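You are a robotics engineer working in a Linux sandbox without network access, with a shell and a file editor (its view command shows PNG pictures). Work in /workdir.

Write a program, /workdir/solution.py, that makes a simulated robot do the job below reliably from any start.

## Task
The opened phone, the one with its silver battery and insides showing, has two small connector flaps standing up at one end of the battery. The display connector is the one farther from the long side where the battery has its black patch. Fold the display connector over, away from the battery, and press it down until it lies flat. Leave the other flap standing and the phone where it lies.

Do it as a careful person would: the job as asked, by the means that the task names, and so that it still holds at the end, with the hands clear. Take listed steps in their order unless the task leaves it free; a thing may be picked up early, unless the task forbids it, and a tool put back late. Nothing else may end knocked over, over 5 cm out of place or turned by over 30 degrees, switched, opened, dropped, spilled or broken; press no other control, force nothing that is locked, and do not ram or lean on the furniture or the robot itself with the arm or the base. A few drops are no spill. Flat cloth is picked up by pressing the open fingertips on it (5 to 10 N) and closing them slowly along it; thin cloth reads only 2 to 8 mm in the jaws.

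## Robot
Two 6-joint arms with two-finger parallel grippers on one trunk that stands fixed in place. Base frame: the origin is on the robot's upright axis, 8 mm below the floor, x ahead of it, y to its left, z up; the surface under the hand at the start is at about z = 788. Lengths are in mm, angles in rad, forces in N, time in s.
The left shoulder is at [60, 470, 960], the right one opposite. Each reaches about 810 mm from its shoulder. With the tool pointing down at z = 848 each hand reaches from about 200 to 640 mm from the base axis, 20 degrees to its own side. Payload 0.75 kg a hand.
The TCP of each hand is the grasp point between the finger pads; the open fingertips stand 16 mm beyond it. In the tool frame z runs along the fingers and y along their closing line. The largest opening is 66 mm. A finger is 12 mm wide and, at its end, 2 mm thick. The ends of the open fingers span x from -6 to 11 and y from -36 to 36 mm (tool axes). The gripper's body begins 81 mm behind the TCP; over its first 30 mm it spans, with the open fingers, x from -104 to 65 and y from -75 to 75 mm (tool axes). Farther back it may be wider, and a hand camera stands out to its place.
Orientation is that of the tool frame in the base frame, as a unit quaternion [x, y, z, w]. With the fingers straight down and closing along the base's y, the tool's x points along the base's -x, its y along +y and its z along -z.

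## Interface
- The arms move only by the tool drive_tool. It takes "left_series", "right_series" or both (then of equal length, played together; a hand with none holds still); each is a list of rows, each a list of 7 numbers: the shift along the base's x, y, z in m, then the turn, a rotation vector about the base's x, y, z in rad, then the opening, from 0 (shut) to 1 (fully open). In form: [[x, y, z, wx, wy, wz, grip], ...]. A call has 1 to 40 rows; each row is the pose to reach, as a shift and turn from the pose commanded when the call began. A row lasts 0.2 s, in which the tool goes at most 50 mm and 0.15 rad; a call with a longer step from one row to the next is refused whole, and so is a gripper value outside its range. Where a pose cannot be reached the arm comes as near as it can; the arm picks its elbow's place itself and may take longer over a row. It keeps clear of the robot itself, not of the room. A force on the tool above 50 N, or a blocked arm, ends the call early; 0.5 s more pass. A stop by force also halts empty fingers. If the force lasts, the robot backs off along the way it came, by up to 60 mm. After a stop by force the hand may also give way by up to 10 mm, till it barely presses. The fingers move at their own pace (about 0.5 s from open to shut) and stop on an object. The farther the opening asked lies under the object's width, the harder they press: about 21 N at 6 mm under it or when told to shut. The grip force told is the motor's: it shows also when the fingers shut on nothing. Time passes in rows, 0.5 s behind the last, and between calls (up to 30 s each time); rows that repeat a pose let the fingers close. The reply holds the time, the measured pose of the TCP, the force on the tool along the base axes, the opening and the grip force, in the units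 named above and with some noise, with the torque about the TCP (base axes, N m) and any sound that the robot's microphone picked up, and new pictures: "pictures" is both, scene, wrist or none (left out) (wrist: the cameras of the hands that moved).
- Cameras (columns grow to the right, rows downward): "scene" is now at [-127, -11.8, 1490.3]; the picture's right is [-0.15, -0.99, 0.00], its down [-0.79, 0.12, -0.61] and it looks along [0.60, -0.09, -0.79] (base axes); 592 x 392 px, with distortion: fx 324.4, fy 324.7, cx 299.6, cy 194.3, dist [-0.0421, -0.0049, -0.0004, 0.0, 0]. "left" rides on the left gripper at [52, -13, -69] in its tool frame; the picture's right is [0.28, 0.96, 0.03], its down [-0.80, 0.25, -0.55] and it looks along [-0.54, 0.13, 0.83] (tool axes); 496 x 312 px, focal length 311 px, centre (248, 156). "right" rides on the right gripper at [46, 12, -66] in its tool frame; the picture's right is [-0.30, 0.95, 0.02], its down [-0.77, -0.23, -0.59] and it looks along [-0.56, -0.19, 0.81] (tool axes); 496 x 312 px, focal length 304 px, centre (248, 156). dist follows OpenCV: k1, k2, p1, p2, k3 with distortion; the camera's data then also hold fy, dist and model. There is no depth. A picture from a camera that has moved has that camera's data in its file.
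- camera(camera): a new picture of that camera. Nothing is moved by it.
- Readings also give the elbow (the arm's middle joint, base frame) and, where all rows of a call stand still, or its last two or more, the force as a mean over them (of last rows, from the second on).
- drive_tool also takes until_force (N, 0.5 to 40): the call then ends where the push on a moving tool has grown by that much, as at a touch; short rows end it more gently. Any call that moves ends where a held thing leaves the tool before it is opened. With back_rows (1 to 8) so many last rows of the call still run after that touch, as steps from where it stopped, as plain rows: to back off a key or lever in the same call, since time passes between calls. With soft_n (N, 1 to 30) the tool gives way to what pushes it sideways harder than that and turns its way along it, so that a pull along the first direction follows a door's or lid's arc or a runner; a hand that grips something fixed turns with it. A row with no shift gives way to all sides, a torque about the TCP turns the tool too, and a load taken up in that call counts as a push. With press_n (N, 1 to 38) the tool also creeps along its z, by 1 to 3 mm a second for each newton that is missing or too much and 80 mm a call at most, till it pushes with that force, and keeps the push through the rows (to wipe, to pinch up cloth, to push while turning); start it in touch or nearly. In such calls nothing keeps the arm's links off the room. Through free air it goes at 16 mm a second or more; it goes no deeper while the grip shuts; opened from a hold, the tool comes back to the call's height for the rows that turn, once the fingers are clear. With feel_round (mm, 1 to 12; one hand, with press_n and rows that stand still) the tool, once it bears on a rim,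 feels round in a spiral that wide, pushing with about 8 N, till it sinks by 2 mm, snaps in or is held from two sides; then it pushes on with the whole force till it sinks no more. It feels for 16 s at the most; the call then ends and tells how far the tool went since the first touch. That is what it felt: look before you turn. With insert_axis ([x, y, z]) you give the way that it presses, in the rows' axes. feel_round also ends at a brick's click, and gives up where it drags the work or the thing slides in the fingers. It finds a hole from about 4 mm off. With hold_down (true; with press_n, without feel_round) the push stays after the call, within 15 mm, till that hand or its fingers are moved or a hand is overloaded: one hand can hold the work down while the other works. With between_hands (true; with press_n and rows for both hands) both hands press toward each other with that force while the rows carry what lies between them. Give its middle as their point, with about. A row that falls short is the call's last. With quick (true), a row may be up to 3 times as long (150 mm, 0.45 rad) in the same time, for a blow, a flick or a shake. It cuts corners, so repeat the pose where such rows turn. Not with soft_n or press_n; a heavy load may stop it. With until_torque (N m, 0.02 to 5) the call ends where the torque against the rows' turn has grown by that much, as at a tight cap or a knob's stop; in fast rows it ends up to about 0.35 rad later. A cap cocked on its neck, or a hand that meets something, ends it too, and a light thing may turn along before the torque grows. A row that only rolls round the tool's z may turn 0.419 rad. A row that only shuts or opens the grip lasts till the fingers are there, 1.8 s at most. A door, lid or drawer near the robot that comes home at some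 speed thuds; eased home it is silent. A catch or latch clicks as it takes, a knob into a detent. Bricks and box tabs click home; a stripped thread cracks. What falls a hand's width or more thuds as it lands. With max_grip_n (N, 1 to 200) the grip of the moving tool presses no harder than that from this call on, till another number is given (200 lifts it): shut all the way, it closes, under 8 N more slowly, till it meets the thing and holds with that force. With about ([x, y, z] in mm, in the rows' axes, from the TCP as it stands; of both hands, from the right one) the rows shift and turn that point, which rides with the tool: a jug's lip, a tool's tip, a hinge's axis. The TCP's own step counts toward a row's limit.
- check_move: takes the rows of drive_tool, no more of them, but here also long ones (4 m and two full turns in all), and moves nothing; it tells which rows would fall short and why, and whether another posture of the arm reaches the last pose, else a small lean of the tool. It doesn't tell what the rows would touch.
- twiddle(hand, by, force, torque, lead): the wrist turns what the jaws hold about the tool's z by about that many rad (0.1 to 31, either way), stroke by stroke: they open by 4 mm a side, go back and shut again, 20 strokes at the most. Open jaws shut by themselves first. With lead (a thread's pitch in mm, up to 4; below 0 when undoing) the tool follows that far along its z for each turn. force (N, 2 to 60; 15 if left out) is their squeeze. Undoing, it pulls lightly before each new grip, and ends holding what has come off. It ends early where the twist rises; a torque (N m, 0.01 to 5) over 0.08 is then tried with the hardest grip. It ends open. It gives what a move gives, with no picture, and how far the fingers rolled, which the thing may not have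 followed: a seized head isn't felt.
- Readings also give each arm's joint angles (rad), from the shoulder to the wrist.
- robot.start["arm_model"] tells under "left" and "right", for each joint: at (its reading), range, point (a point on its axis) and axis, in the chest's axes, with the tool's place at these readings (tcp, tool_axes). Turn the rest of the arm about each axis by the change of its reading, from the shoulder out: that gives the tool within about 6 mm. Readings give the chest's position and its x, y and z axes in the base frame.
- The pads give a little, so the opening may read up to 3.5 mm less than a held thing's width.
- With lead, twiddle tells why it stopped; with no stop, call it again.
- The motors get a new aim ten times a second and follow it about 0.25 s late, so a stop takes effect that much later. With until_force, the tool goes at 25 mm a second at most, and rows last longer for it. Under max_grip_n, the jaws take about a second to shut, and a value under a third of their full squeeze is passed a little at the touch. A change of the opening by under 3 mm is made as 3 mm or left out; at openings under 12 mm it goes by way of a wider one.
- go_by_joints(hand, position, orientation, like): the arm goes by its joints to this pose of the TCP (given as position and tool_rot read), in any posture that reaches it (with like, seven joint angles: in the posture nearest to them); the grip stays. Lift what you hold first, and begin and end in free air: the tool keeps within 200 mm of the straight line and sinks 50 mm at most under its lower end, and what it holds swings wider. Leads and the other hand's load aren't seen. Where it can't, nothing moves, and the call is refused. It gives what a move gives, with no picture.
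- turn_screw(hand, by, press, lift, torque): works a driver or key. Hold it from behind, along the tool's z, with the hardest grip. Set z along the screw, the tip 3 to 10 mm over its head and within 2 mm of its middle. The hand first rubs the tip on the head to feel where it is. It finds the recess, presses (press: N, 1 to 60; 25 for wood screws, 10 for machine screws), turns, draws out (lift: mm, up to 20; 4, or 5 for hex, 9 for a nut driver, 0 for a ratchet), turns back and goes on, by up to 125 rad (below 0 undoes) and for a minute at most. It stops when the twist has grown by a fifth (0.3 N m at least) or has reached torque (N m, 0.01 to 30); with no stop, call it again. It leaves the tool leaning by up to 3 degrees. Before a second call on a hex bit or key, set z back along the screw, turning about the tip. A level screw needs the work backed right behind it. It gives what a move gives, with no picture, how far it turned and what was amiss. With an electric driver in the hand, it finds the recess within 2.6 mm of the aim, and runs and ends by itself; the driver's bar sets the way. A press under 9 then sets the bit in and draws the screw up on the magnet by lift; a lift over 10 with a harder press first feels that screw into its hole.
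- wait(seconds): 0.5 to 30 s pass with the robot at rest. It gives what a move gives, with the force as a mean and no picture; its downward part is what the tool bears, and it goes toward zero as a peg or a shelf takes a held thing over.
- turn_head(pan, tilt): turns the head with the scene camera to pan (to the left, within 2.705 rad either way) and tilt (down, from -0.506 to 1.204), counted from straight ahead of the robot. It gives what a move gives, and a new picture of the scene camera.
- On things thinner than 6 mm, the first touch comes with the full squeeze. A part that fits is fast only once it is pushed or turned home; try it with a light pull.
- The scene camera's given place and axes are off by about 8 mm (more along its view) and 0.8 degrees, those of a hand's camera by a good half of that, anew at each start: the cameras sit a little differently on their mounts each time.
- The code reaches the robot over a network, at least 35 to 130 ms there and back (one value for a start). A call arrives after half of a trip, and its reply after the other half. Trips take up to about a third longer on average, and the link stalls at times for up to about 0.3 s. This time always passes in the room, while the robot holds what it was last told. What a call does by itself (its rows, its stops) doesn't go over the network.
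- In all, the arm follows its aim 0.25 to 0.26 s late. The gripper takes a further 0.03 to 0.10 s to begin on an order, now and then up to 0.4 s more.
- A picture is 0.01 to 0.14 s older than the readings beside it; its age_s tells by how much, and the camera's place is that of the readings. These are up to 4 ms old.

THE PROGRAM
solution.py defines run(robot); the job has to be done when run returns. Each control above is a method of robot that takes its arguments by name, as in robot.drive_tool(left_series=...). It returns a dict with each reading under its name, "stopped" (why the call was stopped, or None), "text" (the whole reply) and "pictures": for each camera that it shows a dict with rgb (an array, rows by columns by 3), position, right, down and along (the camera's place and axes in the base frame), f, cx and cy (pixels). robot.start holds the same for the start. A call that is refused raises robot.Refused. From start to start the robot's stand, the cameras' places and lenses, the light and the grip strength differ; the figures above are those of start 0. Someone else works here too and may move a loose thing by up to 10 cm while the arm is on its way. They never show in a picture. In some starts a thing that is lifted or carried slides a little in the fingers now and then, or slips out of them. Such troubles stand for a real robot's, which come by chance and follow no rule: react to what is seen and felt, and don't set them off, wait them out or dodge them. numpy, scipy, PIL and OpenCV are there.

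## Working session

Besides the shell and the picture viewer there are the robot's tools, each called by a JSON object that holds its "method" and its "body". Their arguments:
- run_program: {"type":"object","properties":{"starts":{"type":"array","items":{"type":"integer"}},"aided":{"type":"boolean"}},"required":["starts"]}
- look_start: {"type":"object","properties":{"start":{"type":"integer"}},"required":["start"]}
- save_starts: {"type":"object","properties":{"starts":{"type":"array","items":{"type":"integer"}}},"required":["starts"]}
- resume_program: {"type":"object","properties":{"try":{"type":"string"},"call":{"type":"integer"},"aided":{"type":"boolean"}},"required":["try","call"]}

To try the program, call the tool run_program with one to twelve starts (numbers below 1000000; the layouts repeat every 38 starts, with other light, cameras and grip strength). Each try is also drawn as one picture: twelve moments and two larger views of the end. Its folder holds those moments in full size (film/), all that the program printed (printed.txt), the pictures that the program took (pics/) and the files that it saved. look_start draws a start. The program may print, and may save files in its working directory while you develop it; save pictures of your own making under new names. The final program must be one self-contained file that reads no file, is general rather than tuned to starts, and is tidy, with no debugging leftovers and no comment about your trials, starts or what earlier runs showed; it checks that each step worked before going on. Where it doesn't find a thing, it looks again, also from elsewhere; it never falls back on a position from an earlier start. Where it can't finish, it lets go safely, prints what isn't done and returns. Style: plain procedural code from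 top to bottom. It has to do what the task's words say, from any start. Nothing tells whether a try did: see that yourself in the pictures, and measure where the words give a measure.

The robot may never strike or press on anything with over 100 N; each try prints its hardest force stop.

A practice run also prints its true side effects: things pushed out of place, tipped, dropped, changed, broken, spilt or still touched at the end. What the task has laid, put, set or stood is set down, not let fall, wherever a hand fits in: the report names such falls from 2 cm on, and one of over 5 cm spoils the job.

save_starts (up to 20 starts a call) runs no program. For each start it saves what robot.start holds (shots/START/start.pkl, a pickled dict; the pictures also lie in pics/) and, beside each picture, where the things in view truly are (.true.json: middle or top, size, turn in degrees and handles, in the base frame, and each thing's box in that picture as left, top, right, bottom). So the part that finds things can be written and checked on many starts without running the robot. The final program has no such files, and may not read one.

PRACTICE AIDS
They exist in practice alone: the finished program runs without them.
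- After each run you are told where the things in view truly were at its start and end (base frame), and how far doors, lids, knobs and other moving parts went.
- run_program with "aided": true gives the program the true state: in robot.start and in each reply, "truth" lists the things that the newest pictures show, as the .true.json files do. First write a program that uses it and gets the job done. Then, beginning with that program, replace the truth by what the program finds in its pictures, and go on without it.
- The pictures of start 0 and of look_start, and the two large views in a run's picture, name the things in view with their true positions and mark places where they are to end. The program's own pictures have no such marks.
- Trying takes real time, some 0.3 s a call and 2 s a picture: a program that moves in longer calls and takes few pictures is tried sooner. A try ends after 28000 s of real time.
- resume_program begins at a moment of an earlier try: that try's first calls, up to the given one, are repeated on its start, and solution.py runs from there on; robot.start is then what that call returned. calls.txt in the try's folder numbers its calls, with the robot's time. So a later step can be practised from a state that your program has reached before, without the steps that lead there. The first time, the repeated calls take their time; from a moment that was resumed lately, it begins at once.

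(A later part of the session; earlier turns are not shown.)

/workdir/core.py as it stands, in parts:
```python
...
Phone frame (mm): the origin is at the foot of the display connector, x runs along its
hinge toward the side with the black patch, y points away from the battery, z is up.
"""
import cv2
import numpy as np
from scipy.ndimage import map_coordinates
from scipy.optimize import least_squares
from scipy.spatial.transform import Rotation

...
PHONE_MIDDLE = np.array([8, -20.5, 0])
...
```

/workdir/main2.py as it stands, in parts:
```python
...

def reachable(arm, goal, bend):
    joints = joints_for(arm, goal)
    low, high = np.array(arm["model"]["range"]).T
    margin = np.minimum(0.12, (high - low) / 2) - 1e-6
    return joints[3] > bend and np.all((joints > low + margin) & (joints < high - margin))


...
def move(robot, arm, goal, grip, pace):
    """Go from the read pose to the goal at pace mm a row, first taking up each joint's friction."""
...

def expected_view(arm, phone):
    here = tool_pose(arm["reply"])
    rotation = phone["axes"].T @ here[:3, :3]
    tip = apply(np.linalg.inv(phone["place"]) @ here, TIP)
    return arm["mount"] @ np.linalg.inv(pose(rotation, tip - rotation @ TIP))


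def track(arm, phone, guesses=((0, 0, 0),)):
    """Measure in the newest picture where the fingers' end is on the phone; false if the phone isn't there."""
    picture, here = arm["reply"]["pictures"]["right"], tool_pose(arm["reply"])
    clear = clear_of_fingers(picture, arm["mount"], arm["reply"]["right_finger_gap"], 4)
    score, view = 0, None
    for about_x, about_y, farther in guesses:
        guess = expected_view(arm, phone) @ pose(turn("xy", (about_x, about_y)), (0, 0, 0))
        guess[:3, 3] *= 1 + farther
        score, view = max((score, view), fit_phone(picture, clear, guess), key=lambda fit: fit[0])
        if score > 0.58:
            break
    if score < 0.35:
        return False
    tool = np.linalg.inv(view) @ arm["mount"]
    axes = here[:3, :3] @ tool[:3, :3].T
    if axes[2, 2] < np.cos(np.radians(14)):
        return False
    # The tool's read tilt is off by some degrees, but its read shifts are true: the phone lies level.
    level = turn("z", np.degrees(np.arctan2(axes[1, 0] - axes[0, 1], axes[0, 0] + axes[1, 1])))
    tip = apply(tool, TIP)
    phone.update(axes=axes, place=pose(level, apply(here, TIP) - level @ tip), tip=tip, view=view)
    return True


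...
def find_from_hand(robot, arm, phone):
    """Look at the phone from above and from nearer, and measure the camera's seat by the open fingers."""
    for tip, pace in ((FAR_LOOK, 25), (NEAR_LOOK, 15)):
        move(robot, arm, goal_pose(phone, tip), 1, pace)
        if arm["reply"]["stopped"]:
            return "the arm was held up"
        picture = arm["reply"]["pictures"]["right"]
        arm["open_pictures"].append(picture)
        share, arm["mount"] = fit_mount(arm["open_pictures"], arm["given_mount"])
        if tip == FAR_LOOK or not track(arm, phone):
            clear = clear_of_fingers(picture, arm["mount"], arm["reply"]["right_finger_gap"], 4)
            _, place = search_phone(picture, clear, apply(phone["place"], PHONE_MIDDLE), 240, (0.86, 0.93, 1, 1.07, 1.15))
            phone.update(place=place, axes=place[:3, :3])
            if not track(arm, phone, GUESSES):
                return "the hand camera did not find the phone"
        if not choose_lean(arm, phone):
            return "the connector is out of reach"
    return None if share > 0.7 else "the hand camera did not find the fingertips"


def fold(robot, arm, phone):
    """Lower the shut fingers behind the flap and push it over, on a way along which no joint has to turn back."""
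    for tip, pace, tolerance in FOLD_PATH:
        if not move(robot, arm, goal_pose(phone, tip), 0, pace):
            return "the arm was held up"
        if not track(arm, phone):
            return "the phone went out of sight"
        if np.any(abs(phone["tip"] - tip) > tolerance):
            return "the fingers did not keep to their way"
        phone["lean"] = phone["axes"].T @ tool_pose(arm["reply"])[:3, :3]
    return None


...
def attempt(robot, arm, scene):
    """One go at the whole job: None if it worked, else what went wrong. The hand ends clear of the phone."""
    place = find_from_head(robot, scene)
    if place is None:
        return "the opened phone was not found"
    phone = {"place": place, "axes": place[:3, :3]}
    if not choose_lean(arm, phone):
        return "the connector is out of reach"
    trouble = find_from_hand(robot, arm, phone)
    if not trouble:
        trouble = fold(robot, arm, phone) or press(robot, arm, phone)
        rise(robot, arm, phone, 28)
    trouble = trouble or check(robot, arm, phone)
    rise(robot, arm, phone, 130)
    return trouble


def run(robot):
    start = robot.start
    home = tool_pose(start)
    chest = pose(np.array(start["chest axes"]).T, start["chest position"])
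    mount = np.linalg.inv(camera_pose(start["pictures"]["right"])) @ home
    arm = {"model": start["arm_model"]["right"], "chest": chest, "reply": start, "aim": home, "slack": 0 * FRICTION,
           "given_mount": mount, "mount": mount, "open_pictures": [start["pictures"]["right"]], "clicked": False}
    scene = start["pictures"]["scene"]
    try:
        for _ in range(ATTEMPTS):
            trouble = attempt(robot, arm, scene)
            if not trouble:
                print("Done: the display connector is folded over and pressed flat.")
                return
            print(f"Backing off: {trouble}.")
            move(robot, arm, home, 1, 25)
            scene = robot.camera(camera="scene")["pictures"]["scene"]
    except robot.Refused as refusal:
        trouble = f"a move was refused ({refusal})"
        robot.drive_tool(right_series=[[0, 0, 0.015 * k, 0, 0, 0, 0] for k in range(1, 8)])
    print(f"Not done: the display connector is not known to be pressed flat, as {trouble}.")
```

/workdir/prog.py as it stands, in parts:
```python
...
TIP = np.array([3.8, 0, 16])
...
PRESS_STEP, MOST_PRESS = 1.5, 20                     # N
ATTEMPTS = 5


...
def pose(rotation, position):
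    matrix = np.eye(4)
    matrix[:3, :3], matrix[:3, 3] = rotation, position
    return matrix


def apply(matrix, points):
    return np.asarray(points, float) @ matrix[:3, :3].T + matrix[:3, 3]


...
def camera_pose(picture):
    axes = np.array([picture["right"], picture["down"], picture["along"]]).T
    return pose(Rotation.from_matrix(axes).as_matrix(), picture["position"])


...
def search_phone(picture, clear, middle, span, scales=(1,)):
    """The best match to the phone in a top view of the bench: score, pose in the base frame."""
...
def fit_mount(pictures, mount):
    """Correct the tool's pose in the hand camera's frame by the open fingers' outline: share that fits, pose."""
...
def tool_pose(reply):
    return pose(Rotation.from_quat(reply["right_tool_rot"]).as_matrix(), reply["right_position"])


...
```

{"method": "run_program", "body": {"starts": [2,4,5,6], "aided": true}}

```text
start 2: the program ran to its end; ended at 48 s after 20 calls; force stops 0; side effects: none; picture: runs/013_start2/film.png
truly, at the start (base frame, mm): display connector middle [388.0, -25.0, 795.0], turned to 49.0 degrees (shut 0.0, open 100.0); taped camera module middle [392.0, 153.0, 902.0], turned -4.0 degrees; blue sticker middle [344.0, 160.0, 872.0], turned -4.0 degrees; lens sticker strip middle [440.0, 153.0, 866.0], turned -4.0 degrees; pink precision screwdriver middle [401.0, -283.0, 793.0], turned 176.0 degrees; black charger middle [526.0, -315.0, 795.0], turned 6.0 degrees; glue tube middle [516.0, -387.0, 823.0], turned 12.0 degrees; metal spudger middle [425.0, -276.0, 787.0], turned -175.0 degrees; cleaning toothbrush middle [392.0, -307.0, 794.0], turned -5.0 degrees; flat black brush middle [409.0, -346.0, 796.0], turned 17.0 degrees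; grey precision screwdriver middle [378.0, -262.0, 794.0], turned -175.0 degrees; charging flex cable middle [538.0, -291.0, 789.0], turned -94.0 degrees; steel tweezers leg middle [418.0, -223.0, 790.0], turned to -0.0 degrees (shut 0.0, open 5.0); rubber band middle [440.0, -371.0, 791.0], turned -95.0 degrees; rubber band middle [445.0, -371.0, 790.0], turned -93.0 degrees; steel tweezers middle [418.0, -218.0, 790.0], turned 12.0 degrees
truly, at the end (base frame, mm): display connector middle [389.0, -23.0, 791.0], turned to -0.0 degrees (shut 0.0, open 100.0); taped camera module middle [392.0, 153.0, 902.0], turned -4.0 degrees; blue sticker middle [344.0, 160.0, 872.0], turned -4.0 degrees; battery connector middle [418.0, -32.0, 797.0], turned to 96.0 degrees (shut 0.0, open 100.0); phone battery middle [392.0, -70.0, 791.0], turned -96.0 degrees; opened phone middle [394.0, -50.0, 788.0], turned -96.0 degrees; phone volume key middle [361.0, -1.0, 790.0], slid to -0.0 (shut 0.0, open 1.0); main board middle [400.0, -1.0, 790.0], turned -94.0 degrees; pry card middle [381.0, 56.0, 786.0], turned -14.0 degrees; lens sticker strip middle [440.0, 153.0, 866.0], turned -4.0 degrees; board cover middle [490.0, -45.0, 788.0], turned -95.0 degrees; phone back cover middle [491.0, -91.0, 787.0], turned -96.0 degrees; sim tray middle [488.0, -102.0, 788.0], turned -79.0 degrees; silicone repair mat middle [469.0, -123.0, 785.0], turned -94.0 degrees; carded battery middle [483.0, 276.0, 947.0], turned -152.0 degrees; green display box middle [500.0, 214.0, 895.0], turned -94.0 degrees
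truly, parts that move: display connector turns from 0 (shut) to 100 (open) degrees: 49 at the start, -0 to 49 on the way, -0 at the end; steel tweezers leg turns from 0 (shut) to 5 (open) degrees: -0 at the start, -0 to -0 on the way, -0 at the end; grey screwdriver swivel cap turns from 0 (shut) to 360 (open) degrees: 0 at the start, 0 to 0 on the way, 0 at the end; battery connector turns from 0 (shut) to 100 (open) degrees: 96 at the start, 96 to 96 on the way, 96 at the end; phone volume key slides from 0 (shut) to 1 (open) mm: -0 at the start, -0 to -0 on the way, -0 at the end; phone power key slides from 0 (shut) to 1 (open) mm: -0 at the start, -0 to -0 on the way, -0 at the end
Mode 0
The display connector is seen at 1 degrees, with a click heard.
Done: the display connector is folded over and pressed flat.

start 4: the program ran to its end; ended at 49 s after 19 calls; force stops 0; side effects: none; picture: runs/013_start4/film.png
truly, at the start (base frame, mm): display connector middle [457.0, -55.0, 791.0], turned to 63.7 degrees (shut 0.0, open 100.0); taped camera module middle [456.0, 125.0, 897.0], turned -3.0 degrees; blue sticker middle [409.0, 130.0, 867.0], turned -3.0 degrees; lens sticker strip middle [505.0, 126.0, 861.0], turned -3.0 degrees; carded battery middle [551.0, 260.0, 942.0], turned -32.0 degrees; green display box middle [563.0, 188.0, 894.0], turned -92.0 degrees; pry card middle [448.0, 27.0, 781.0], turned -13.0 degrees; green display box middle [563.0, 189.0, 852.0], turned -92.0 degrees; phone volume key middle [429.0, -30.0, 785.0], slid to -0.0 (shut 0.0, open 1.0); main board middle [467.0, -29.0, 785.0], turned -93.0 degrees; phone power key middle [427.0, -57.0, 785.0], slid to -0.0 (shut 0.0, open 1.0); phone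 battery middle [461.0, -99.0, 785.0], turned -95.0 degrees; opened phone middle [463.0, -78.0, 783.0], turned -95.0 degrees; green display box middle [563.0, 190.0, 811.0], turned -93.0 degrees; soldering iron middle [375.0, -416.0, 851.0], turned -176.0 degrees; battery connector middle [487.0, -60.0, 792.0], turned to 96.0 degrees (shut 0.0, open 100.0)
truly, at the end (base frame, mm): display connector middle [458.0, -51.0, 785.0], turned to -0.0 degrees (shut 0.0, open 100.0); battery connector middle [487.0, -60.0, 792.0], turned to 96.0 degrees (shut 0.0, open 100.0); phone power key middle [427.0, -57.0, 785.0], slid to -0.0 (shut 0.0, open 1.0); phone volume key middle [429.0, -30.0, 785.0], slid to -0.0 (shut 0.0, open 1.0); phone battery middle [462.0, -98.0, 785.0], turned -95.0 degrees; opened phone middle [463.0, -78.0, 783.0], turned -95.0 degrees; main board middle [468.0, -29.0, 785.0], turned -93.0 degrees; pry card middle [448.0, 27.0, 781.0], turned -13.0 degrees; board cover middle [559.0, -70.0, 783.0], turned -94.0 degrees; taped camera module middle [456.0, 125.0, 897.0], turned -3.0 degrees; blue sticker middle [409.0, 130.0, 867.0], turned -3.0 degrees; phone back cover middle [561.0, -117.0, 782.0], turned -94.0 degrees; sim tray middle [559.0, -128.0, 783.0], turned -78.0 degrees; silicone repair mat middle [540.0, -150.0, 780.0], turned -93.0 degrees; lens sticker strip middle [505.0, 126.0, 861.0], turned -3.0 degrees; wooden-handled pry stick middle [592.0, 34.0, 785.0], turned -5.0 degrees
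truly, parts that move: display connector turns from 0 (shut) to 100 (open) degrees: 63.7 at the start, -0 to 63.7 on the way, -0 at the end; phone volume key slides from 0 (shut) to 1 (open) mm: -0 at the start, -0 to -0 on the way, -0 at the end; phone power key slides from 0 (shut) to 1 (open) mm: -0 at the start, -0 to -0 on the way, -0 at the end; battery connector turns from 0 (shut) to 100 (open) degrees: 96 at the start, 96 to 96 on the way, 96 at the end; steel tweezers leg turns from 0 (shut) to 5 (open) degrees: -0 at the start, -0 to -0 on the way, -0 at the end
Mode 1
The display connector is seen at 1 degrees, with a click heard.
Done: the display connector is folded over and pressed flat.

start 5: the program ran to its end; ended at 62 s after 23 calls; force stops 0; side effects: none; picture: runs/013_start5/film.png
truly, at the start (base frame, mm): display connector middle [432.0, 38.0, 796.0], turned to 87.7 degrees (shut 0.0, open 100.0); taped camera module middle [424.0, 219.0, 902.0], turned -1.0 degrees; blue sticker middle [376.0, 223.0, 871.0], turned -1.0 degrees; lens sticker strip middle [472.0, 222.0, 865.0], turned -1.0 degrees; green display box middle [528.0, 287.0, 899.0], turned -90.0 degrees; pry card middle [420.0, 122.0, 785.0], turned -11.0 degrees; green display box middle [528.0, 287.0, 857.0], turned -90.0 degrees; phone volume key middle [403.0, 63.0, 789.0], slid to -0.0 (shut 0.0, open 1.0); carded battery middle [516.0, 356.0, 947.0], turned -148.0 degrees; main board middle [441.0, 66.0, 789.0], turned -91.0 degrees; phone power key middle [402.0, 37.0, 789.0], slid to -0.0 (shut 0.0, open 1.0); screen protector pack middle [537.0, 179.0, 796.0], turned -89.0 degrees; battery connector middle [462.0, 36.0, 796.0], turned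 to 96.0 degrees (shut 0.0, open 100.0); green display box middle [528.0, 288.0, 815.0], turned -91.0 degrees; wooden-handled pry stick middle [563.0, 134.0, 789.0], turned -3.0 degrees; opened phone middle [439.0, 17.0, 788.0], turned -93.0 degrees
truly, at the end (base frame, mm): display connector middle [432.0, 43.0, 790.0], turned to -0.0 degrees (shut 0.0, open 100.0); taped camera module middle [424.0, 219.0, 902.0], turned -1.0 degrees; blue sticker middle [376.0, 223.0, 871.0], turned -1.0 degrees; battery connector middle [462.0, 36.0, 796.0], turned to 96.0 degrees (shut 0.0, open 100.0); phone power key middle [402.0, 37.0, 789.0], slid to -0.0 (shut 0.0, open 1.0); phone battery middle [438.0, -3.0, 790.0], turned -93.0 degrees; opened phone middle [439.0, 17.0, 788.0], turned -93.0 degrees; main board middle [441.0, 66.0, 789.0], turned -91.0 degrees; lens sticker strip middle [472.0, 222.0, 865.0], turned -1.0 degrees; pry card middle [420.0, 122.0, 785.0], turned -11.0 degrees; board cover middle [535.0, 28.0, 788.0], turned -92.0 degrees; phone back cover middle [538.0, -18.0, 787.0], turned -92.0 degrees; sim tray middle [536.0, -29.0, 788.0], turned -76.0 degrees; silicone repair mat middle [519.0, -52.0, 785.0], turned -91.0 degrees; green display box middle [528.0, 287.0, 899.0], turned -90.0 degrees; wooden-handled pry stick middle [563.0, 134.0, 789.0], turned -3.0 degrees
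truly, parts that move: display connector turns from 0 (shut) to 100 (open) degrees: 87.7 at the start, -0 to 87.7 on the way, -0 at the end; phone volume key slides from 0 (shut) to 1 (open) mm: -0 at the start, -0 to -0 on the way, -0 at the end; phone power key slides from 0 (shut) to 1 (open) mm: -0 at the start, -0 to -0 on the way, -0 at the end; battery connector turns from 0 (shut) to 100 (open) degrees: 96 at the start, 96 to 96 on the way, 96 at the end; steel tweezers leg turns from 0 (shut) to 5 (open) degrees: -0 at the start, -0 to -0 on the way, -0 at the end
Mode 2
Backing off: the hand camera did not find the phone.
The display connector is seen at 1 degrees, with a click heard.
Done: the display connector is folded over and pressed flat.

start 6: the program ran to its end; ended at 51 s after 18 calls; force stops 0; side effects: none; picture: runs/013_start6/film.png
truly, at the start (base frame, mm): blue sticker middle [402.0, 158.0, 874.0], turned -3.0 degrees; taped camera module middle [450.0, 152.0, 904.0], turned -3.0 degrees; lens sticker strip middle [498.0, 153.0, 868.0], turned -3.0 degrees; grey precision screwdriver middle [444.0, -263.0, 796.0], turned -174.0 degrees; steel tweezers middle [483.0, -218.0, 792.0], turned 13.0 degrees; soldering iron middle [366.0, -389.0, 858.0], turned -176.0 degrees; steel tweezers leg middle [484.0, -224.0, 792.0], turned to -0.0 degrees (shut 0.0, open 5.0); pry card middle [441.0, 55.0, 788.0], turned -13.0 degrees; grey screwdriver swivel cap middle [498.0, -257.0, 796.0], turned to 0.0 degrees (shut 0.0, open 360.0); pink precision screwdriver middle [468.0, -283.0, 795.0], turned 177.0 degrees; green display box middle [556.0, 215.0, 901.0], turned -92.0 degrees; phone battery middle [454.0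, -71.0, 793.0], turned -95.0 degrees; cleaning toothbrush middle [459.0, -308.0, 796.0], turned -4.0 degrees; phone volume key middle [422.0, -3.0, 792.0], slid to -0.0 (shut 0.0, open 1.0); metal spudger middle [492.0, -276.0, 788.0], turned -174.0 degrees; carded battery middle [543.0, 292.0, 949.0], turned -110.0 degrees
truly, at the end (base frame, mm): display connector middle [450.0, -24.0, 792.0], turned to -0.0 degrees (shut 0.0, open 100.0); battery connector middle [480.0, -33.0, 799.0], turned to 96.0 degrees (shut 0.0, open 100.0); phone battery middle [454.0, -71.0, 793.0], turned -95.0 degrees; phone power key middle [420.0, -29.0, 792.0], slid to -0.0 (shut 0.0, open 1.0); opened phone middle [456.0, -51.0, 790.0], turned -95.0 degrees; phone volume key middle [422.0, -3.0, 792.0], slid to -0.0 (shut 0.0, open 1.0); main board middle [461.0, -2.0, 792.0], turned -93.0 degrees; blue sticker middle [402.0, 158.0, 874.0], turned -3.0 degrees; taped camera module middle [450.0, 152.0, 904.0], turned -3.0 degrees; pry card middle [441.0, 55.0, 788.0], turned -13.0 degrees; board cover middle [552.0, -44.0, 790.0], turned -94.0 degrees; phone back cover middle [554.0, -90.0, 789.0], turned -95.0 degrees; silicone repair mat middle [533.0, -123.0, 787.0], turned -93.0 degrees; lens sticker strip middle [498.0, 153.0, 868.0], turned -3.0 degrees; wooden-handled pry stick middle [585.0, 61.0, 792.0], turned -5.0 degrees; phone middle frame middle [592.0, -125.0, 801.0], turned -95.0 degrees
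truly, parts that move: steel tweezers leg turns from 0 (shut) to 5 (open) degrees: -0 at the start, -0 to -0 on the way, -0 at the end; grey screwdriver swivel cap turns from 0 (shut) to 360 (open) degrees: 0 at the start, 0 to 0 on the way, 0 at the end; phone volume key slides from 0 (shut) to 1 (open) mm: -0 at the start, -0 to -0 on the way, -0 at the end; display connector turns from 0 (shut) to 100 (open) degrees: 73.5 at the start, -0 to 73.5 on the way, -0 at the end; phone power key slides from 0 (shut) to 1 (open) mm: -0 at the start, -0 to -0 on the way, -0 at the end; battery connector turns from 0 (shut) to 100 (open) degrees: 96 at the start, 96 to 96 on the way, 96 at the end
Mode 3
The display connector is seen at 0 degrees, with a click heard.
Done: the display connector is folded over and pressed flat.
```

```bash
cd /workdir && cat core.py main2.py > solution.py; for d in runs/013*[245]; do echo == $d; grep -v '^mount' $d/dev.txt | sed 's/ ax .*//' | head -9; done;  sed 's/surp.*Fz/Fz/' runs/013_start6/dev.txt | tail -n +7 | head -40
```

```text
== runs/013_start2
Mode 0
search 0.35 [895. 298. 790.] -84
search 0.83 [386. -27. 790.] -6
lean True [ 0. 22.]
search 0.55 [384. -22. 804.] -6
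#2 [0.81] tip [ -27.1 -149.8  129.8] surp [-3.9  4.9 13.2]
lean True [ 0. 22.]
#3 [0.73] tip [-18.5 -38.7  63.6] surp [-3.1  4.3  0.2]
lean True [ 0. 22.]
== runs/013_start4
Mode 1
search 0.81 [434. -36. 790.] -6
lean True [ 0. 22.]
search 0.71 [467. -67. 774.] -6
#1 [0.81] tip [-135.3  -37.6  136.7] surp [ 9.3 -6.2 -3.2]
lean True [ 0. 22.]
#2 [0.69] tip [-14.6 -47.3  62.7] surp [ 0.7 -6.9 -3.3]
lean True [ 0. 22.]
#3 [0.63] tip [  1.3 -33.   34.8] surp [ 0.9 -0.7 -0.4]
== runs/013_start5
Mode 2
search 0.82 [417.  30. 790.] 0
lean True [ 0. 22.]
search 0.33 [576. -16. 756.] 12
#1 LOST [0.09, 0.09, 0.09, 0.09, 0.09, 0.09, 0.09, 0.09, 0.09, 0.09, 0.12, 0.1, 0.11, 0.12, 0.11]
Backing off: the hand camera did not find the phone.
search 0.82 [417.  30. 790.] 0
lean True [ 0. 22.]
search 0.78 [439.  40. 774.] -6
lean True [11. 38.]
mount 0.97 [ 7.81 -8.86 82.31]
#2 [0.64] tip [-16.7 -38.7  68. ] Fz 4.0 73.5 
lean True [11. 38.]
#3 [0.59] tip [ -3.  -30.8  34. ] Fz 5.4 73.5 
#4 [0.55] tip [  0.3 -20.7  20. ] Fz 5.9 73.5 
#5 [0.53] tip [  0.6 -14.8  12.6] Fz 6.3 73.5 
#6 [0.47] tip [-0.6 -9.5  9.3] Fz 5.9 73.5 
#7 [0.46] tip [-0.4 -6.4  6.4] Fz 7.4 73.5 
#8 [0.46] tip [ 0.2 -3.1  6. ] Fz 5.7 73.5 
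#9 [0.45] tip [-0.   0.1  6.5] Fz 5.2 73.5 
#10 [0.44] tip [1.2 3.5 6. ] Fz 5.4 34.6 
#11 [0.39] tip [-0.9  6.2  5.4] Fz 5.1 14.4 
#12 [0.39] tip [-0.4  6.9  4.9] Fz 7.9 9.1 
#13 [0.4] tip [-0.4  7.   4.7] Fz 7.2 7.7 
heard 14 click
#14 [0.38] tip [-0.3  8.   4. ] Fz 6.0 -0.0 click
#17 [0.57, 0.57, 0.57, 0.57, 0.57, 0.57, 0.57, 0.57, 0.57, 0.57, 0.57, 0.57, 0.57, 0.57, 0.57] tip [-8.8 -2.2 38.6] Fz -8.7 -0.0 
The display connector is seen at 0 degrees, with a click heard.
Done: the display connector is folded over and pressed flat.
```

{"method": "save_starts", "body": {"starts": [1000,1001,1002,1003,1004,1005,1006,1007,1008,1009,1010,1011,1012,1013,1014,1015,1016,1017,1018,1019]}}

```text
shots/1000: start.pkl, pics/000_scene.true.json, pics/000_right.true.json, pics/000_left.true.json
shots/1001: start.pkl, pics/000_scene.true.json, pics/000_right.true.json, pics/000_left.true.json
shots/1002: start.pkl, pics/000_scene.true.json, pics/000_right.true.json, pics/000_left.true.json
shots/1003: start.pkl, pics/000_scene.true.json, pics/000_right.true.json, pics/000_left.true.json
shots/1004: start.pkl, pics/000_scene.true.json, pics/000_right.true.json, pics/000_left.true.json
shots/1005: start.pkl, pics/000_scene.true.json, pics/000_right.true.json, pics/000_left.true.json
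shots/1006: start.pkl, pics/000_scene.true.json, pics/000_right.true.json, pics/000_left.true.json
shots/1007: start.pkl, pics/000_scene.true.json, pics/000_right.true.json, pics/000_left.true.json
shots/1008: start.pkl, pics/000_scene.true.json, pics/000_right.true.json, pics/000_left.true.json
shots/1009: start.pkl, pics/000_scene.true.json, pics/000_right.true.json, pics/000_left.true.json
shots/1010: start.pkl, pics/000_scene.true.json, pics/000_right.true.json, pics/000_left.true.json
shots/1011: start.pkl, pics/000_scene.true.json, pics/000_right.true.json, pics/000_left.true.json
shots/1012: start.pkl, pics/000_scene.true.json, pics/000_right.true.json, pics/000_left.true.json
shots/1013: start.pkl, pics/000_scene.true.json, pics/000_right.true.json, pics/000_left.true.json
shots/1014: start.pkl, pics/000_scene.true.json, pics/000_right.true.json, pics/000_left.true.json
shots/1015: start.pkl, pics/000_scene.true.json, pics/000_right.true.json, pics/000_left.true.json
shots/1016: start.pkl, pics/000_scene.true.json, pics/000_right.true.json, pics/000_left.true.json
shots/1017: start.pkl, pics/000_scene.true.json, pics/000_right.true.json, pics/000_left.true.json
shots/1018: start.pkl, pics/000_scene.true.json, pics/000_right.true.json, pics/000_left.true.json
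shots/1019: start.pkl, pics/000_scene.true.json, pics/000_right.true.json, pics/000_left.true.json
```

{"method": "save_starts", "body": {"starts": [1020,1021,1022,1023,1024,1025,1026,1027,1028,1029,1030,1031,1032,1033,1034,1035,1036,1037,1038,1039]}}

```text
shots/1020: start.pkl, pics/000_scene.true.json, pics/000_right.true.json, pics/000_left.true.json
shots/1021: start.pkl, pics/000_scene.true.json, pics/000_right.true.json, pics/000_left.true.json
shots/1022: start.pkl, pics/000_scene.true.json, pics/000_right.true.json, pics/000_left.true.json
shots/1023: start.pkl, pics/000_scene.true.json, pics/000_right.true.json, pics/000_left.true.json
shots/1024: start.pkl, pics/000_scene.true.json, pics/000_right.true.json, pics/000_left.true.json
shots/1025: start.pkl, pics/000_scene.true.json, pics/000_right.true.json, pics/000_left.true.json
shots/1026: start.pkl, pics/000_scene.true.json, pics/000_right.true.json, pics/000_left.true.json
shots/1027: start.pkl, pics/000_scene.true.json, pics/000_right.true.json, pics/000_left.true.json
shots/1028: start.pkl, pics/000_scene.true.json, pics/000_right.true.json, pics/000_left.true.json
shots/1029: start.pkl, pics/000_scene.true.json, pics/000_right.true.json, pics/000_left.true.json
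shots/1030: start.pkl, pics/000_scene.true.json, pics/000_right.true.json, pics/000_left.true.json
shots/1031: start.pkl, pics/000_scene.true.json, pics/000_right.true.json, pics/000_left.true.json
shots/1032: start.pkl, pics/000_scene.true.json, pics/000_right.true.json, pics/000_left.true.json
shots/1033: start.pkl, pics/000_scene.true.json, pics/000_right.true.json, pics/000_left.true.json
shots/1034: start.pkl, pics/000_scene.true.json, pics/000_right.true.json, pics/000_left.true.json
shots/1035: start.pkl, pics/000_scene.true.json, pics/000_right.true.json, pics/000_left.true.json
shots/1036: start.pkl, pics/000_scene.true.json, pics/000_right.true.json, pics/000_left.true.json
shots/1037: start.pkl, pics/000_scene.true.json, pics/000_right.true.json, pics/000_left.true.json
shots/1038: start.pkl, pics/000_scene.true.json, pics/000_right.true.json, pics/000_left.true.json
shots/1039: start.pkl, pics/000_scene.true.json, pics/000_right.true.json, pics/000_left.true.json
```

```bash
cd /workdir && python - <<'E'
s=open('main2.py').read()
s=s.replace("    if score < 0.35:\n","    if score < max(0.3, 0.7 * phone[\"score\"]):\n")
s=s.replace("tip=tip, view=view)","tip=tip, view=view, score=score)")
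s=s.replace('phone = {"place": place, "axes": place[:3, :3]}','phone = {"place": place, "axes": place[:3, :3], "score": GOOD_MATCH}')
s=s.replace("score > 0.58","score > GOOD_MATCH")
s=s.replace("move(robot, arm, home, 1, 25)","move(robot, arm, pose(home[:3, :3], ASIDE), 1, 25)")
open('main2.py','w').write(s)
s=open('core.py').read()
s=s.replace("ATTEMPTS = 5\n","ASIDE = (400, -260, 1020)                            # base frame: here the hand is out of the head's view\nGOOD_MATCH = 0.58\nATTEMPTS = 5\n")
open('core.py','w').write(s)
E
cat core.py main2.py > prog.py; cp prog.py solution.py
cat > sc.py <<'E'
from prog import *
import pickle,glob,sys
from multiprocessing import Pool
def f(k):
    st=pickle.load(open(f'shots/{k}/start.pkl','rb'));p=st['pictures']['scene']
    s,pl=search_phone(p,np.ones(p['rgb'].shape[:2]),(500,0),480)
    m=np.linalg.inv(camera_pose(st["pictures"]["right"])) @ tool_pose(st)
    sh,m2=fit_mount([st["pictures"]["right"]],m)
    return [k,s,*pl[:2,3],np.degrees(np.arctan2(pl[1,0],pl[0,0])),sh,*(apply(m2,TIP)-apply(m,TIP)),*st['right_position'],*st['left_position']]
cv2.setNumThreads(1);np.set_printoptions(suppress=True,linewidth=200,precision=2)
with Pool(3) as P:o=np.array(P.map(f,range(int(sys.argv[1]),int(sys.argv[2]))))
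print(o.min(0));print(o.max(0));print(o[np.argsort(o[:,1])[:3]]);print(o[np.argsort(o[:,5])[:4]])
E
python sc.py 1000 1040
```

```text
[1000.      0.71  369.    -65.78   -6.      0.78   -8.11   -5.39  -16.64  272.2  -325.4   968.4   262.6    65.1   961.6 ]
[1039.      0.85  486.     80.5     6.      1.      5.93    6.05   11.5   451.4   -50.9  1067.    416.    276.6  1072.2 ]
[[1007.      0.71  369.     20.5     0.      0.93   -0.68    0.71    4.52  339.   -100.3  1031.1   354.1   221.7   992.4 ]
 [1022.      0.75  438.     -0.5     0.      0.97   -0.45    3.59    0.77  274.9   -93.6  1058.2   329.3   130.6  1011.8 ]
 [1019.      0.77  423.    -39.5     0.      0.97   -1.87    0.4     2.16  323.9  -143.3  1012.4   334.    116.7   990.7 ]]
[[1001.      0.83  416.19   -2.78   -6.      0.78   -3.27    2.54    2.7   338.3  -102.    996.6   378.    178.3   974.4 ]
 [1026.      0.82  482.19   30.22   -6.      0.78   -3.27   -0.01    5.78  319.1  -154.1  1062.4   325.4   140.3  1014.6 ]
 [1015.      0.79  453.9    34.55    6.      0.83   -5.79    0.11   -3.31  344.3   -80.6  1012.1   262.6   124.3  1072.2 ]
 [1037.      0.82  432.     23.5     0.      0.83    2.13   -2.97   -1.13  327.9  -133.9  1055.    326.6   137.4   991.3 ]]
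```

```bash
cd /workdir && cat > lh.py <<'E'
import pickle,glob,json,numpy as np
piv={}
for k in list(range(38))+list(range(1000,1040)):
    for f in glob.glob(f'shots/{k}/pics/*.true.json'):
        j=json.load(open(f));j=j if isinstance(j,list) else j.get('things',j)
        for t in j:
            if t['name']=='display connector': piv[k%38]=[v for a,v in t.items() if isinstance(v,list) and len(v)==3][0]
o=[]
for k in list(range(38))+list(range(1000,1040)):
    st=pickle.load(open(f'shots/{k}/start.pkl','rb'))
    d=np.array(st['left_position'])-piv[k%38];e=np.array(st['right_position'])-piv[k%38]
    o.append([k,np.linalg.norm(d-[-12,-20,140]),*d,*e])
o=np.array(o);np.set_printoptions(suppress=True,precision=0);print(o[np.argsort(o[:,1])[:6]]);print(o.min(0),o.max(0))
E
python lh.py; awk 'length>120{print FILENAME": "FNR": "length}' core.py main2.py; wc -l solution.py
```

```text
main2.py: 104: 122
569 solution.pyTraceback (most recent call last):
  File "/workdir/lh.py", line 11, in <module>
    d=np.array(st['left_position'])-piv[k%38];e=np.array(st['right_position'])-piv[k%38]
                                    ~~~^^^^^^
KeyError: 3
```

```bash
cd /workdir && sed -i "s/if t\['name'\]=='display connector': piv\[k%38\]=\[v for a,v in t.items() if isinstance(v,list) and len(v)==3\]\[0\]/if t['name'] in OFF: piv[k%38]=np.array([v for a,v in t.items() if isinstance(v,list) and len(v)==3][0])+OFF[t['name']]/; s/^piv={}/piv={};OFF={'display connector':(0,0,-6),'opened phone':(-8,20,2),'phone battery':(-8,41,0),'main board':(-8,-28,1),'pry card':(12,-85,5)}/" lh.py && python lh.py
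```

```text
[[   8.  156.  -53.  114.  208.  -71. -133.  242.]
 [  13.  158.  -70.  112.  203.  -84. -154.  238.]
 [1025.  160.  -59.  120.  200.   44. -270.  233.]
 [  19.  163.  -38.  136.  177.  -93. -159.  273.]
 [1012.  164.  -46.  135.  182.  -83. -170.  188.]
 [1037.  164.  -90.  110.  201.  -89. -161.  265.]]
[   0.  156. -201.   88.  173. -188. -270.  171.] [1039.  337.   52.  306.  280.   73.  -95.  279.]
```

```bash
cd /workdir && python - <<'E'
s=open('main2.py').read()
s=s.replace("""            _, place = search_phone(picture, clear, apply(phone["place"], PHONE_MIDDLE), 240, (0.86, 0.93, 1, 1.07, 1.15))
""","""            middle = apply(phone["place"], PHONE_MIDDLE)
            _, place = search_phone(picture, clear, middle, 240, (0.86, 0.93, 1, 1.07, 1.15))
""")
s=s.replace('''def expected_view(arm, phone):
''','''def expected_view(arm, phone):
    """The phone's pose in the hand camera's frame, by the last sight of it and the arm's way since."""
''')
s=s.replace('''def reachable(arm, goal, bend):
''','''def reachable(arm, goal, bend):
    """True if the pose leaves the elbow bent by this much and every joint clear of its stops."""
''')
s=s.replace('''        phone["lean"] = phone["axes"].T @ tool_pose(arm["reply"])[:3, :3]
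''','''        phone["lean"] = phone["axes"].T @ tool_pose(arm["reply"])[:3, :3]   # keep the lean that it has now
''')
open('main2.py','w').write(s)
s=open('core.py').read()
s=s.replace('''y points away from the battery, z is up.
"""''','''y points away from the battery, z is up.

Two dicts carry the state. "arm" has the newest reply, the commanded pose (aim), the friction taken up
(slack) and the tool's pose in the hand camera's frame (mount). "phone" has the phone frame as it lies
to the tool's read position (place) and read orientation (axes), and in that frame the tool's
orientation (lean) and the fingers' end (tip).
"""''')
open('core.py','w').write(s)
E
cat core.py main2.py > solution.py; python -m pyflakes solution.py 2>&1 | head; sed -n '/^def tool_pose/,$p' solution.py | sed -n '50,175p'
```

```text
python3.13: No module named pyflakes
    return play(robot, arm, np.linspace(aim, aim + change, count + 1), grip)


# ---------------------------------------------------------------- the steps of the job

def expected_view(arm, phone):
    """The phone's pose in the hand camera's frame, by the last sight of it and the arm's way since."""
    here = tool_pose(arm["reply"])
    rotation = phone["axes"].T @ here[:3, :3]
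    tip = apply(np.linalg.inv(phone["place"]) @ here, TIP)
    return arm["mount"] @ np.linalg.inv(pose(rotation, tip - rotation @ TIP))


def track(arm, phone, guesses=((0, 0, 0),)):
    """Measure in the newest picture where the fingers' end is on the phone; false if the phone isn't there."""
    picture, here = arm["reply"]["pictures"]["right"], tool_pose(arm["reply"])
    clear = clear_of_fingers(picture, arm["mount"], arm["reply"]["right_finger_gap"], 4)
    score, view = 0, None
    for about_x, about_y, farther in guesses:
        guess = expected_view(arm, phone) @ pose(turn("xy", (about_x, about_y)), (0, 0, 0))
        guess[:3, 3] *= 1 + farther
        score, view = max((score, view), fit_phone(picture, clear, guess), key=lambda fit: fit[0])
        if score > GOOD_MATCH:
            break
    if score < max(0.3, 0.7 * phone["score"]):
        return False
    tool = np.linalg.inv(view) @ arm["mount"]
    axes = here[:3, :3] @ tool[:3, :3].T
    if axes[2, 2] < np.cos(np.radians(14)):
        return False
    # The tool's read tilt is off by some degrees, but its read shifts are true: the phone lies level.
    level = turn("z", np.degrees(np.arctan2(axes[1, 0] - axes[0, 1], axes[0, 0] + axes[1, 1])))
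    tip = apply(tool, TIP)
    phone.update(axes=axes, place=pose(level, apply(here, TIP) - level @ tip), tip=tip, view=view, score=score)
    return True


def find_from_head(robot, picture):
    """Where the scene camera sees the phone, turning the head if need be; None if it doesn't."""
    for pan in (None, 0, -0.45, 0.45):
        if pan is not None:
            picture = robot.turn_head(pan=pan, tilt=0.85)["pictures"]["scene"]
        score, place = search_phone(picture, np.ones(picture["rgb"].shape[:2]), (500, 0), 480)
        if score > GOOD_MATCH:
            return place
    return None


def find_from_hand(robot, arm, phone):
    """Look at the phone from above and from nearer, and measure the camera's seat by the open fingers."""
    for tip, pace in ((FAR_LOOK, 25), (NEAR_LOOK, 15)):
        move(robot, arm, goal_pose(phone, tip), 1, pace)
        if arm["reply"]["stopped"]:
            return "the arm was held up"
        picture = arm["reply"]["pictures"]["right"]
        arm["open_pictures"].append(picture)
        share, arm["mount"] = fit_mount(arm["open_pictures"], arm["given_mount"])
        if tip == FAR_LOOK or not track(arm, phone):
            clear = clear_of_fingers(picture, arm["mount"], arm["reply"]["right_finger_gap"], 4)
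            middle = apply(phone["place"], PHONE_MIDDLE)
            _, place = search_phone(picture, clear, middle, 240, (0.86, 0.93, 1, 1.07, 1.15))
            phone.update(place=place, axes=place[:3, :3])
            if not track(arm, phone, GUESSES):
                return "the hand camera did not find the phone"
        if not choose_lean(arm, phone):
            return "the connector is out of reach"
    return None if share > 0.7 else "the hand camera did not find the fingertips"


def fold(robot, arm, phone):
    """Lower the shut fingers behind the flap and push it over, on a way along which no joint has to turn back."""
    for tip, pace, tolerance in FOLD_PATH:
        if not move(robot, arm, goal_pose(phone, tip), 0, pace):
            return "the arm was held up"
        if not track(arm, phone):
            return "the phone went out of sight"
        if np.any(abs(phone["tip"] - tip) > tolerance):
            return "the fingers did not keep to their way"
        phone["lean"] = phone["axes"].T @ tool_pose(arm["reply"])[:3, :3]   # keep the lean that it has now
    return None


def press(robot, arm, phone):
    """Press on the plate, harder step by step until it clicks, keeping the fingers' end on its middle."""
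    relaxed = joints_for(arm, arm["aim"])
    resting = arm["reply"]["right_contact_force"][2]
    for _ in range(24):
        here = tool_pose(arm["reply"])
        drift = phone["tip"] - PRESS_AT
        force = arm["reply"]["right_contact_force"][2] - resting
        if arm["clicked"] or force > MOST_PRESS or abs(drift[0]) > 5 or abs(drift[1]) > 3.5 or drift[2] < -2:
            break
        joints = joints_for(arm, here)
        down = np.array([0, 0, -PRESS_STEP])
        push = forward(arm, joints)[1].T @ np.r_[down, np.cross(here[:3, :3] @ TIP, down)] / STIFFNESS
        back = pose(np.eye(3), phone["place"][:3, :3] @ (drift * [-0.6, -0.6, 0])) @ here
        change = push + joints_for(arm, back) - joints
        aim = joints_for(arm, arm["aim"])
        if not play(robot, arm, np.linspace(aim, aim + change, 4)[1:], 0):
            return "the arm was held up"
        if not track(arm, phone):
            break
    play(robot, arm, np.linspace(joints_for(arm, arm["aim"]), relaxed, 5), 0)
    return None


def rise(robot, arm, phone, height):
    """Lift the fingers' end to this height over the phone, drawing in toward the shoulder if the reach is short."""
    here = tool_pose(arm["reply"])
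    lift = max(0, height - apply(np.linalg.inv(phone["place"]) @ here, TIP)[2])
    inward = (apply(arm["chest"], arm["model"]["point"][1]) - here[:3, 3]) * [1, 1, 0]
    for share in (0, 0.02, 0.05, 0.1):
        goal = pose(np.eye(3), share * inward + [0, 0, lift]) @ here
        if reachable(arm, goal, 0.6):
            break
    move(robot, arm, goal, int(arm["reply"]["right_finger_gap"] > 30), max(4, lift / 8))


def check(robot, arm, phone):
    """Look at both flaps between the open fingers."""
    move(robot, arm, goal_pose(phone, CHECK_AT), 1, 4)
    if not track(arm, phone, GUESSES):
        return "the connector could not be seen after the press"
    picture = arm["reply"]["pictures"]["right"]
    angle = flap_angle(picture, phone["view"])
    print(f"The display connector is seen at {angle} degrees, with {'a' if arm['clicked'] else 'no'} click heard.")
```

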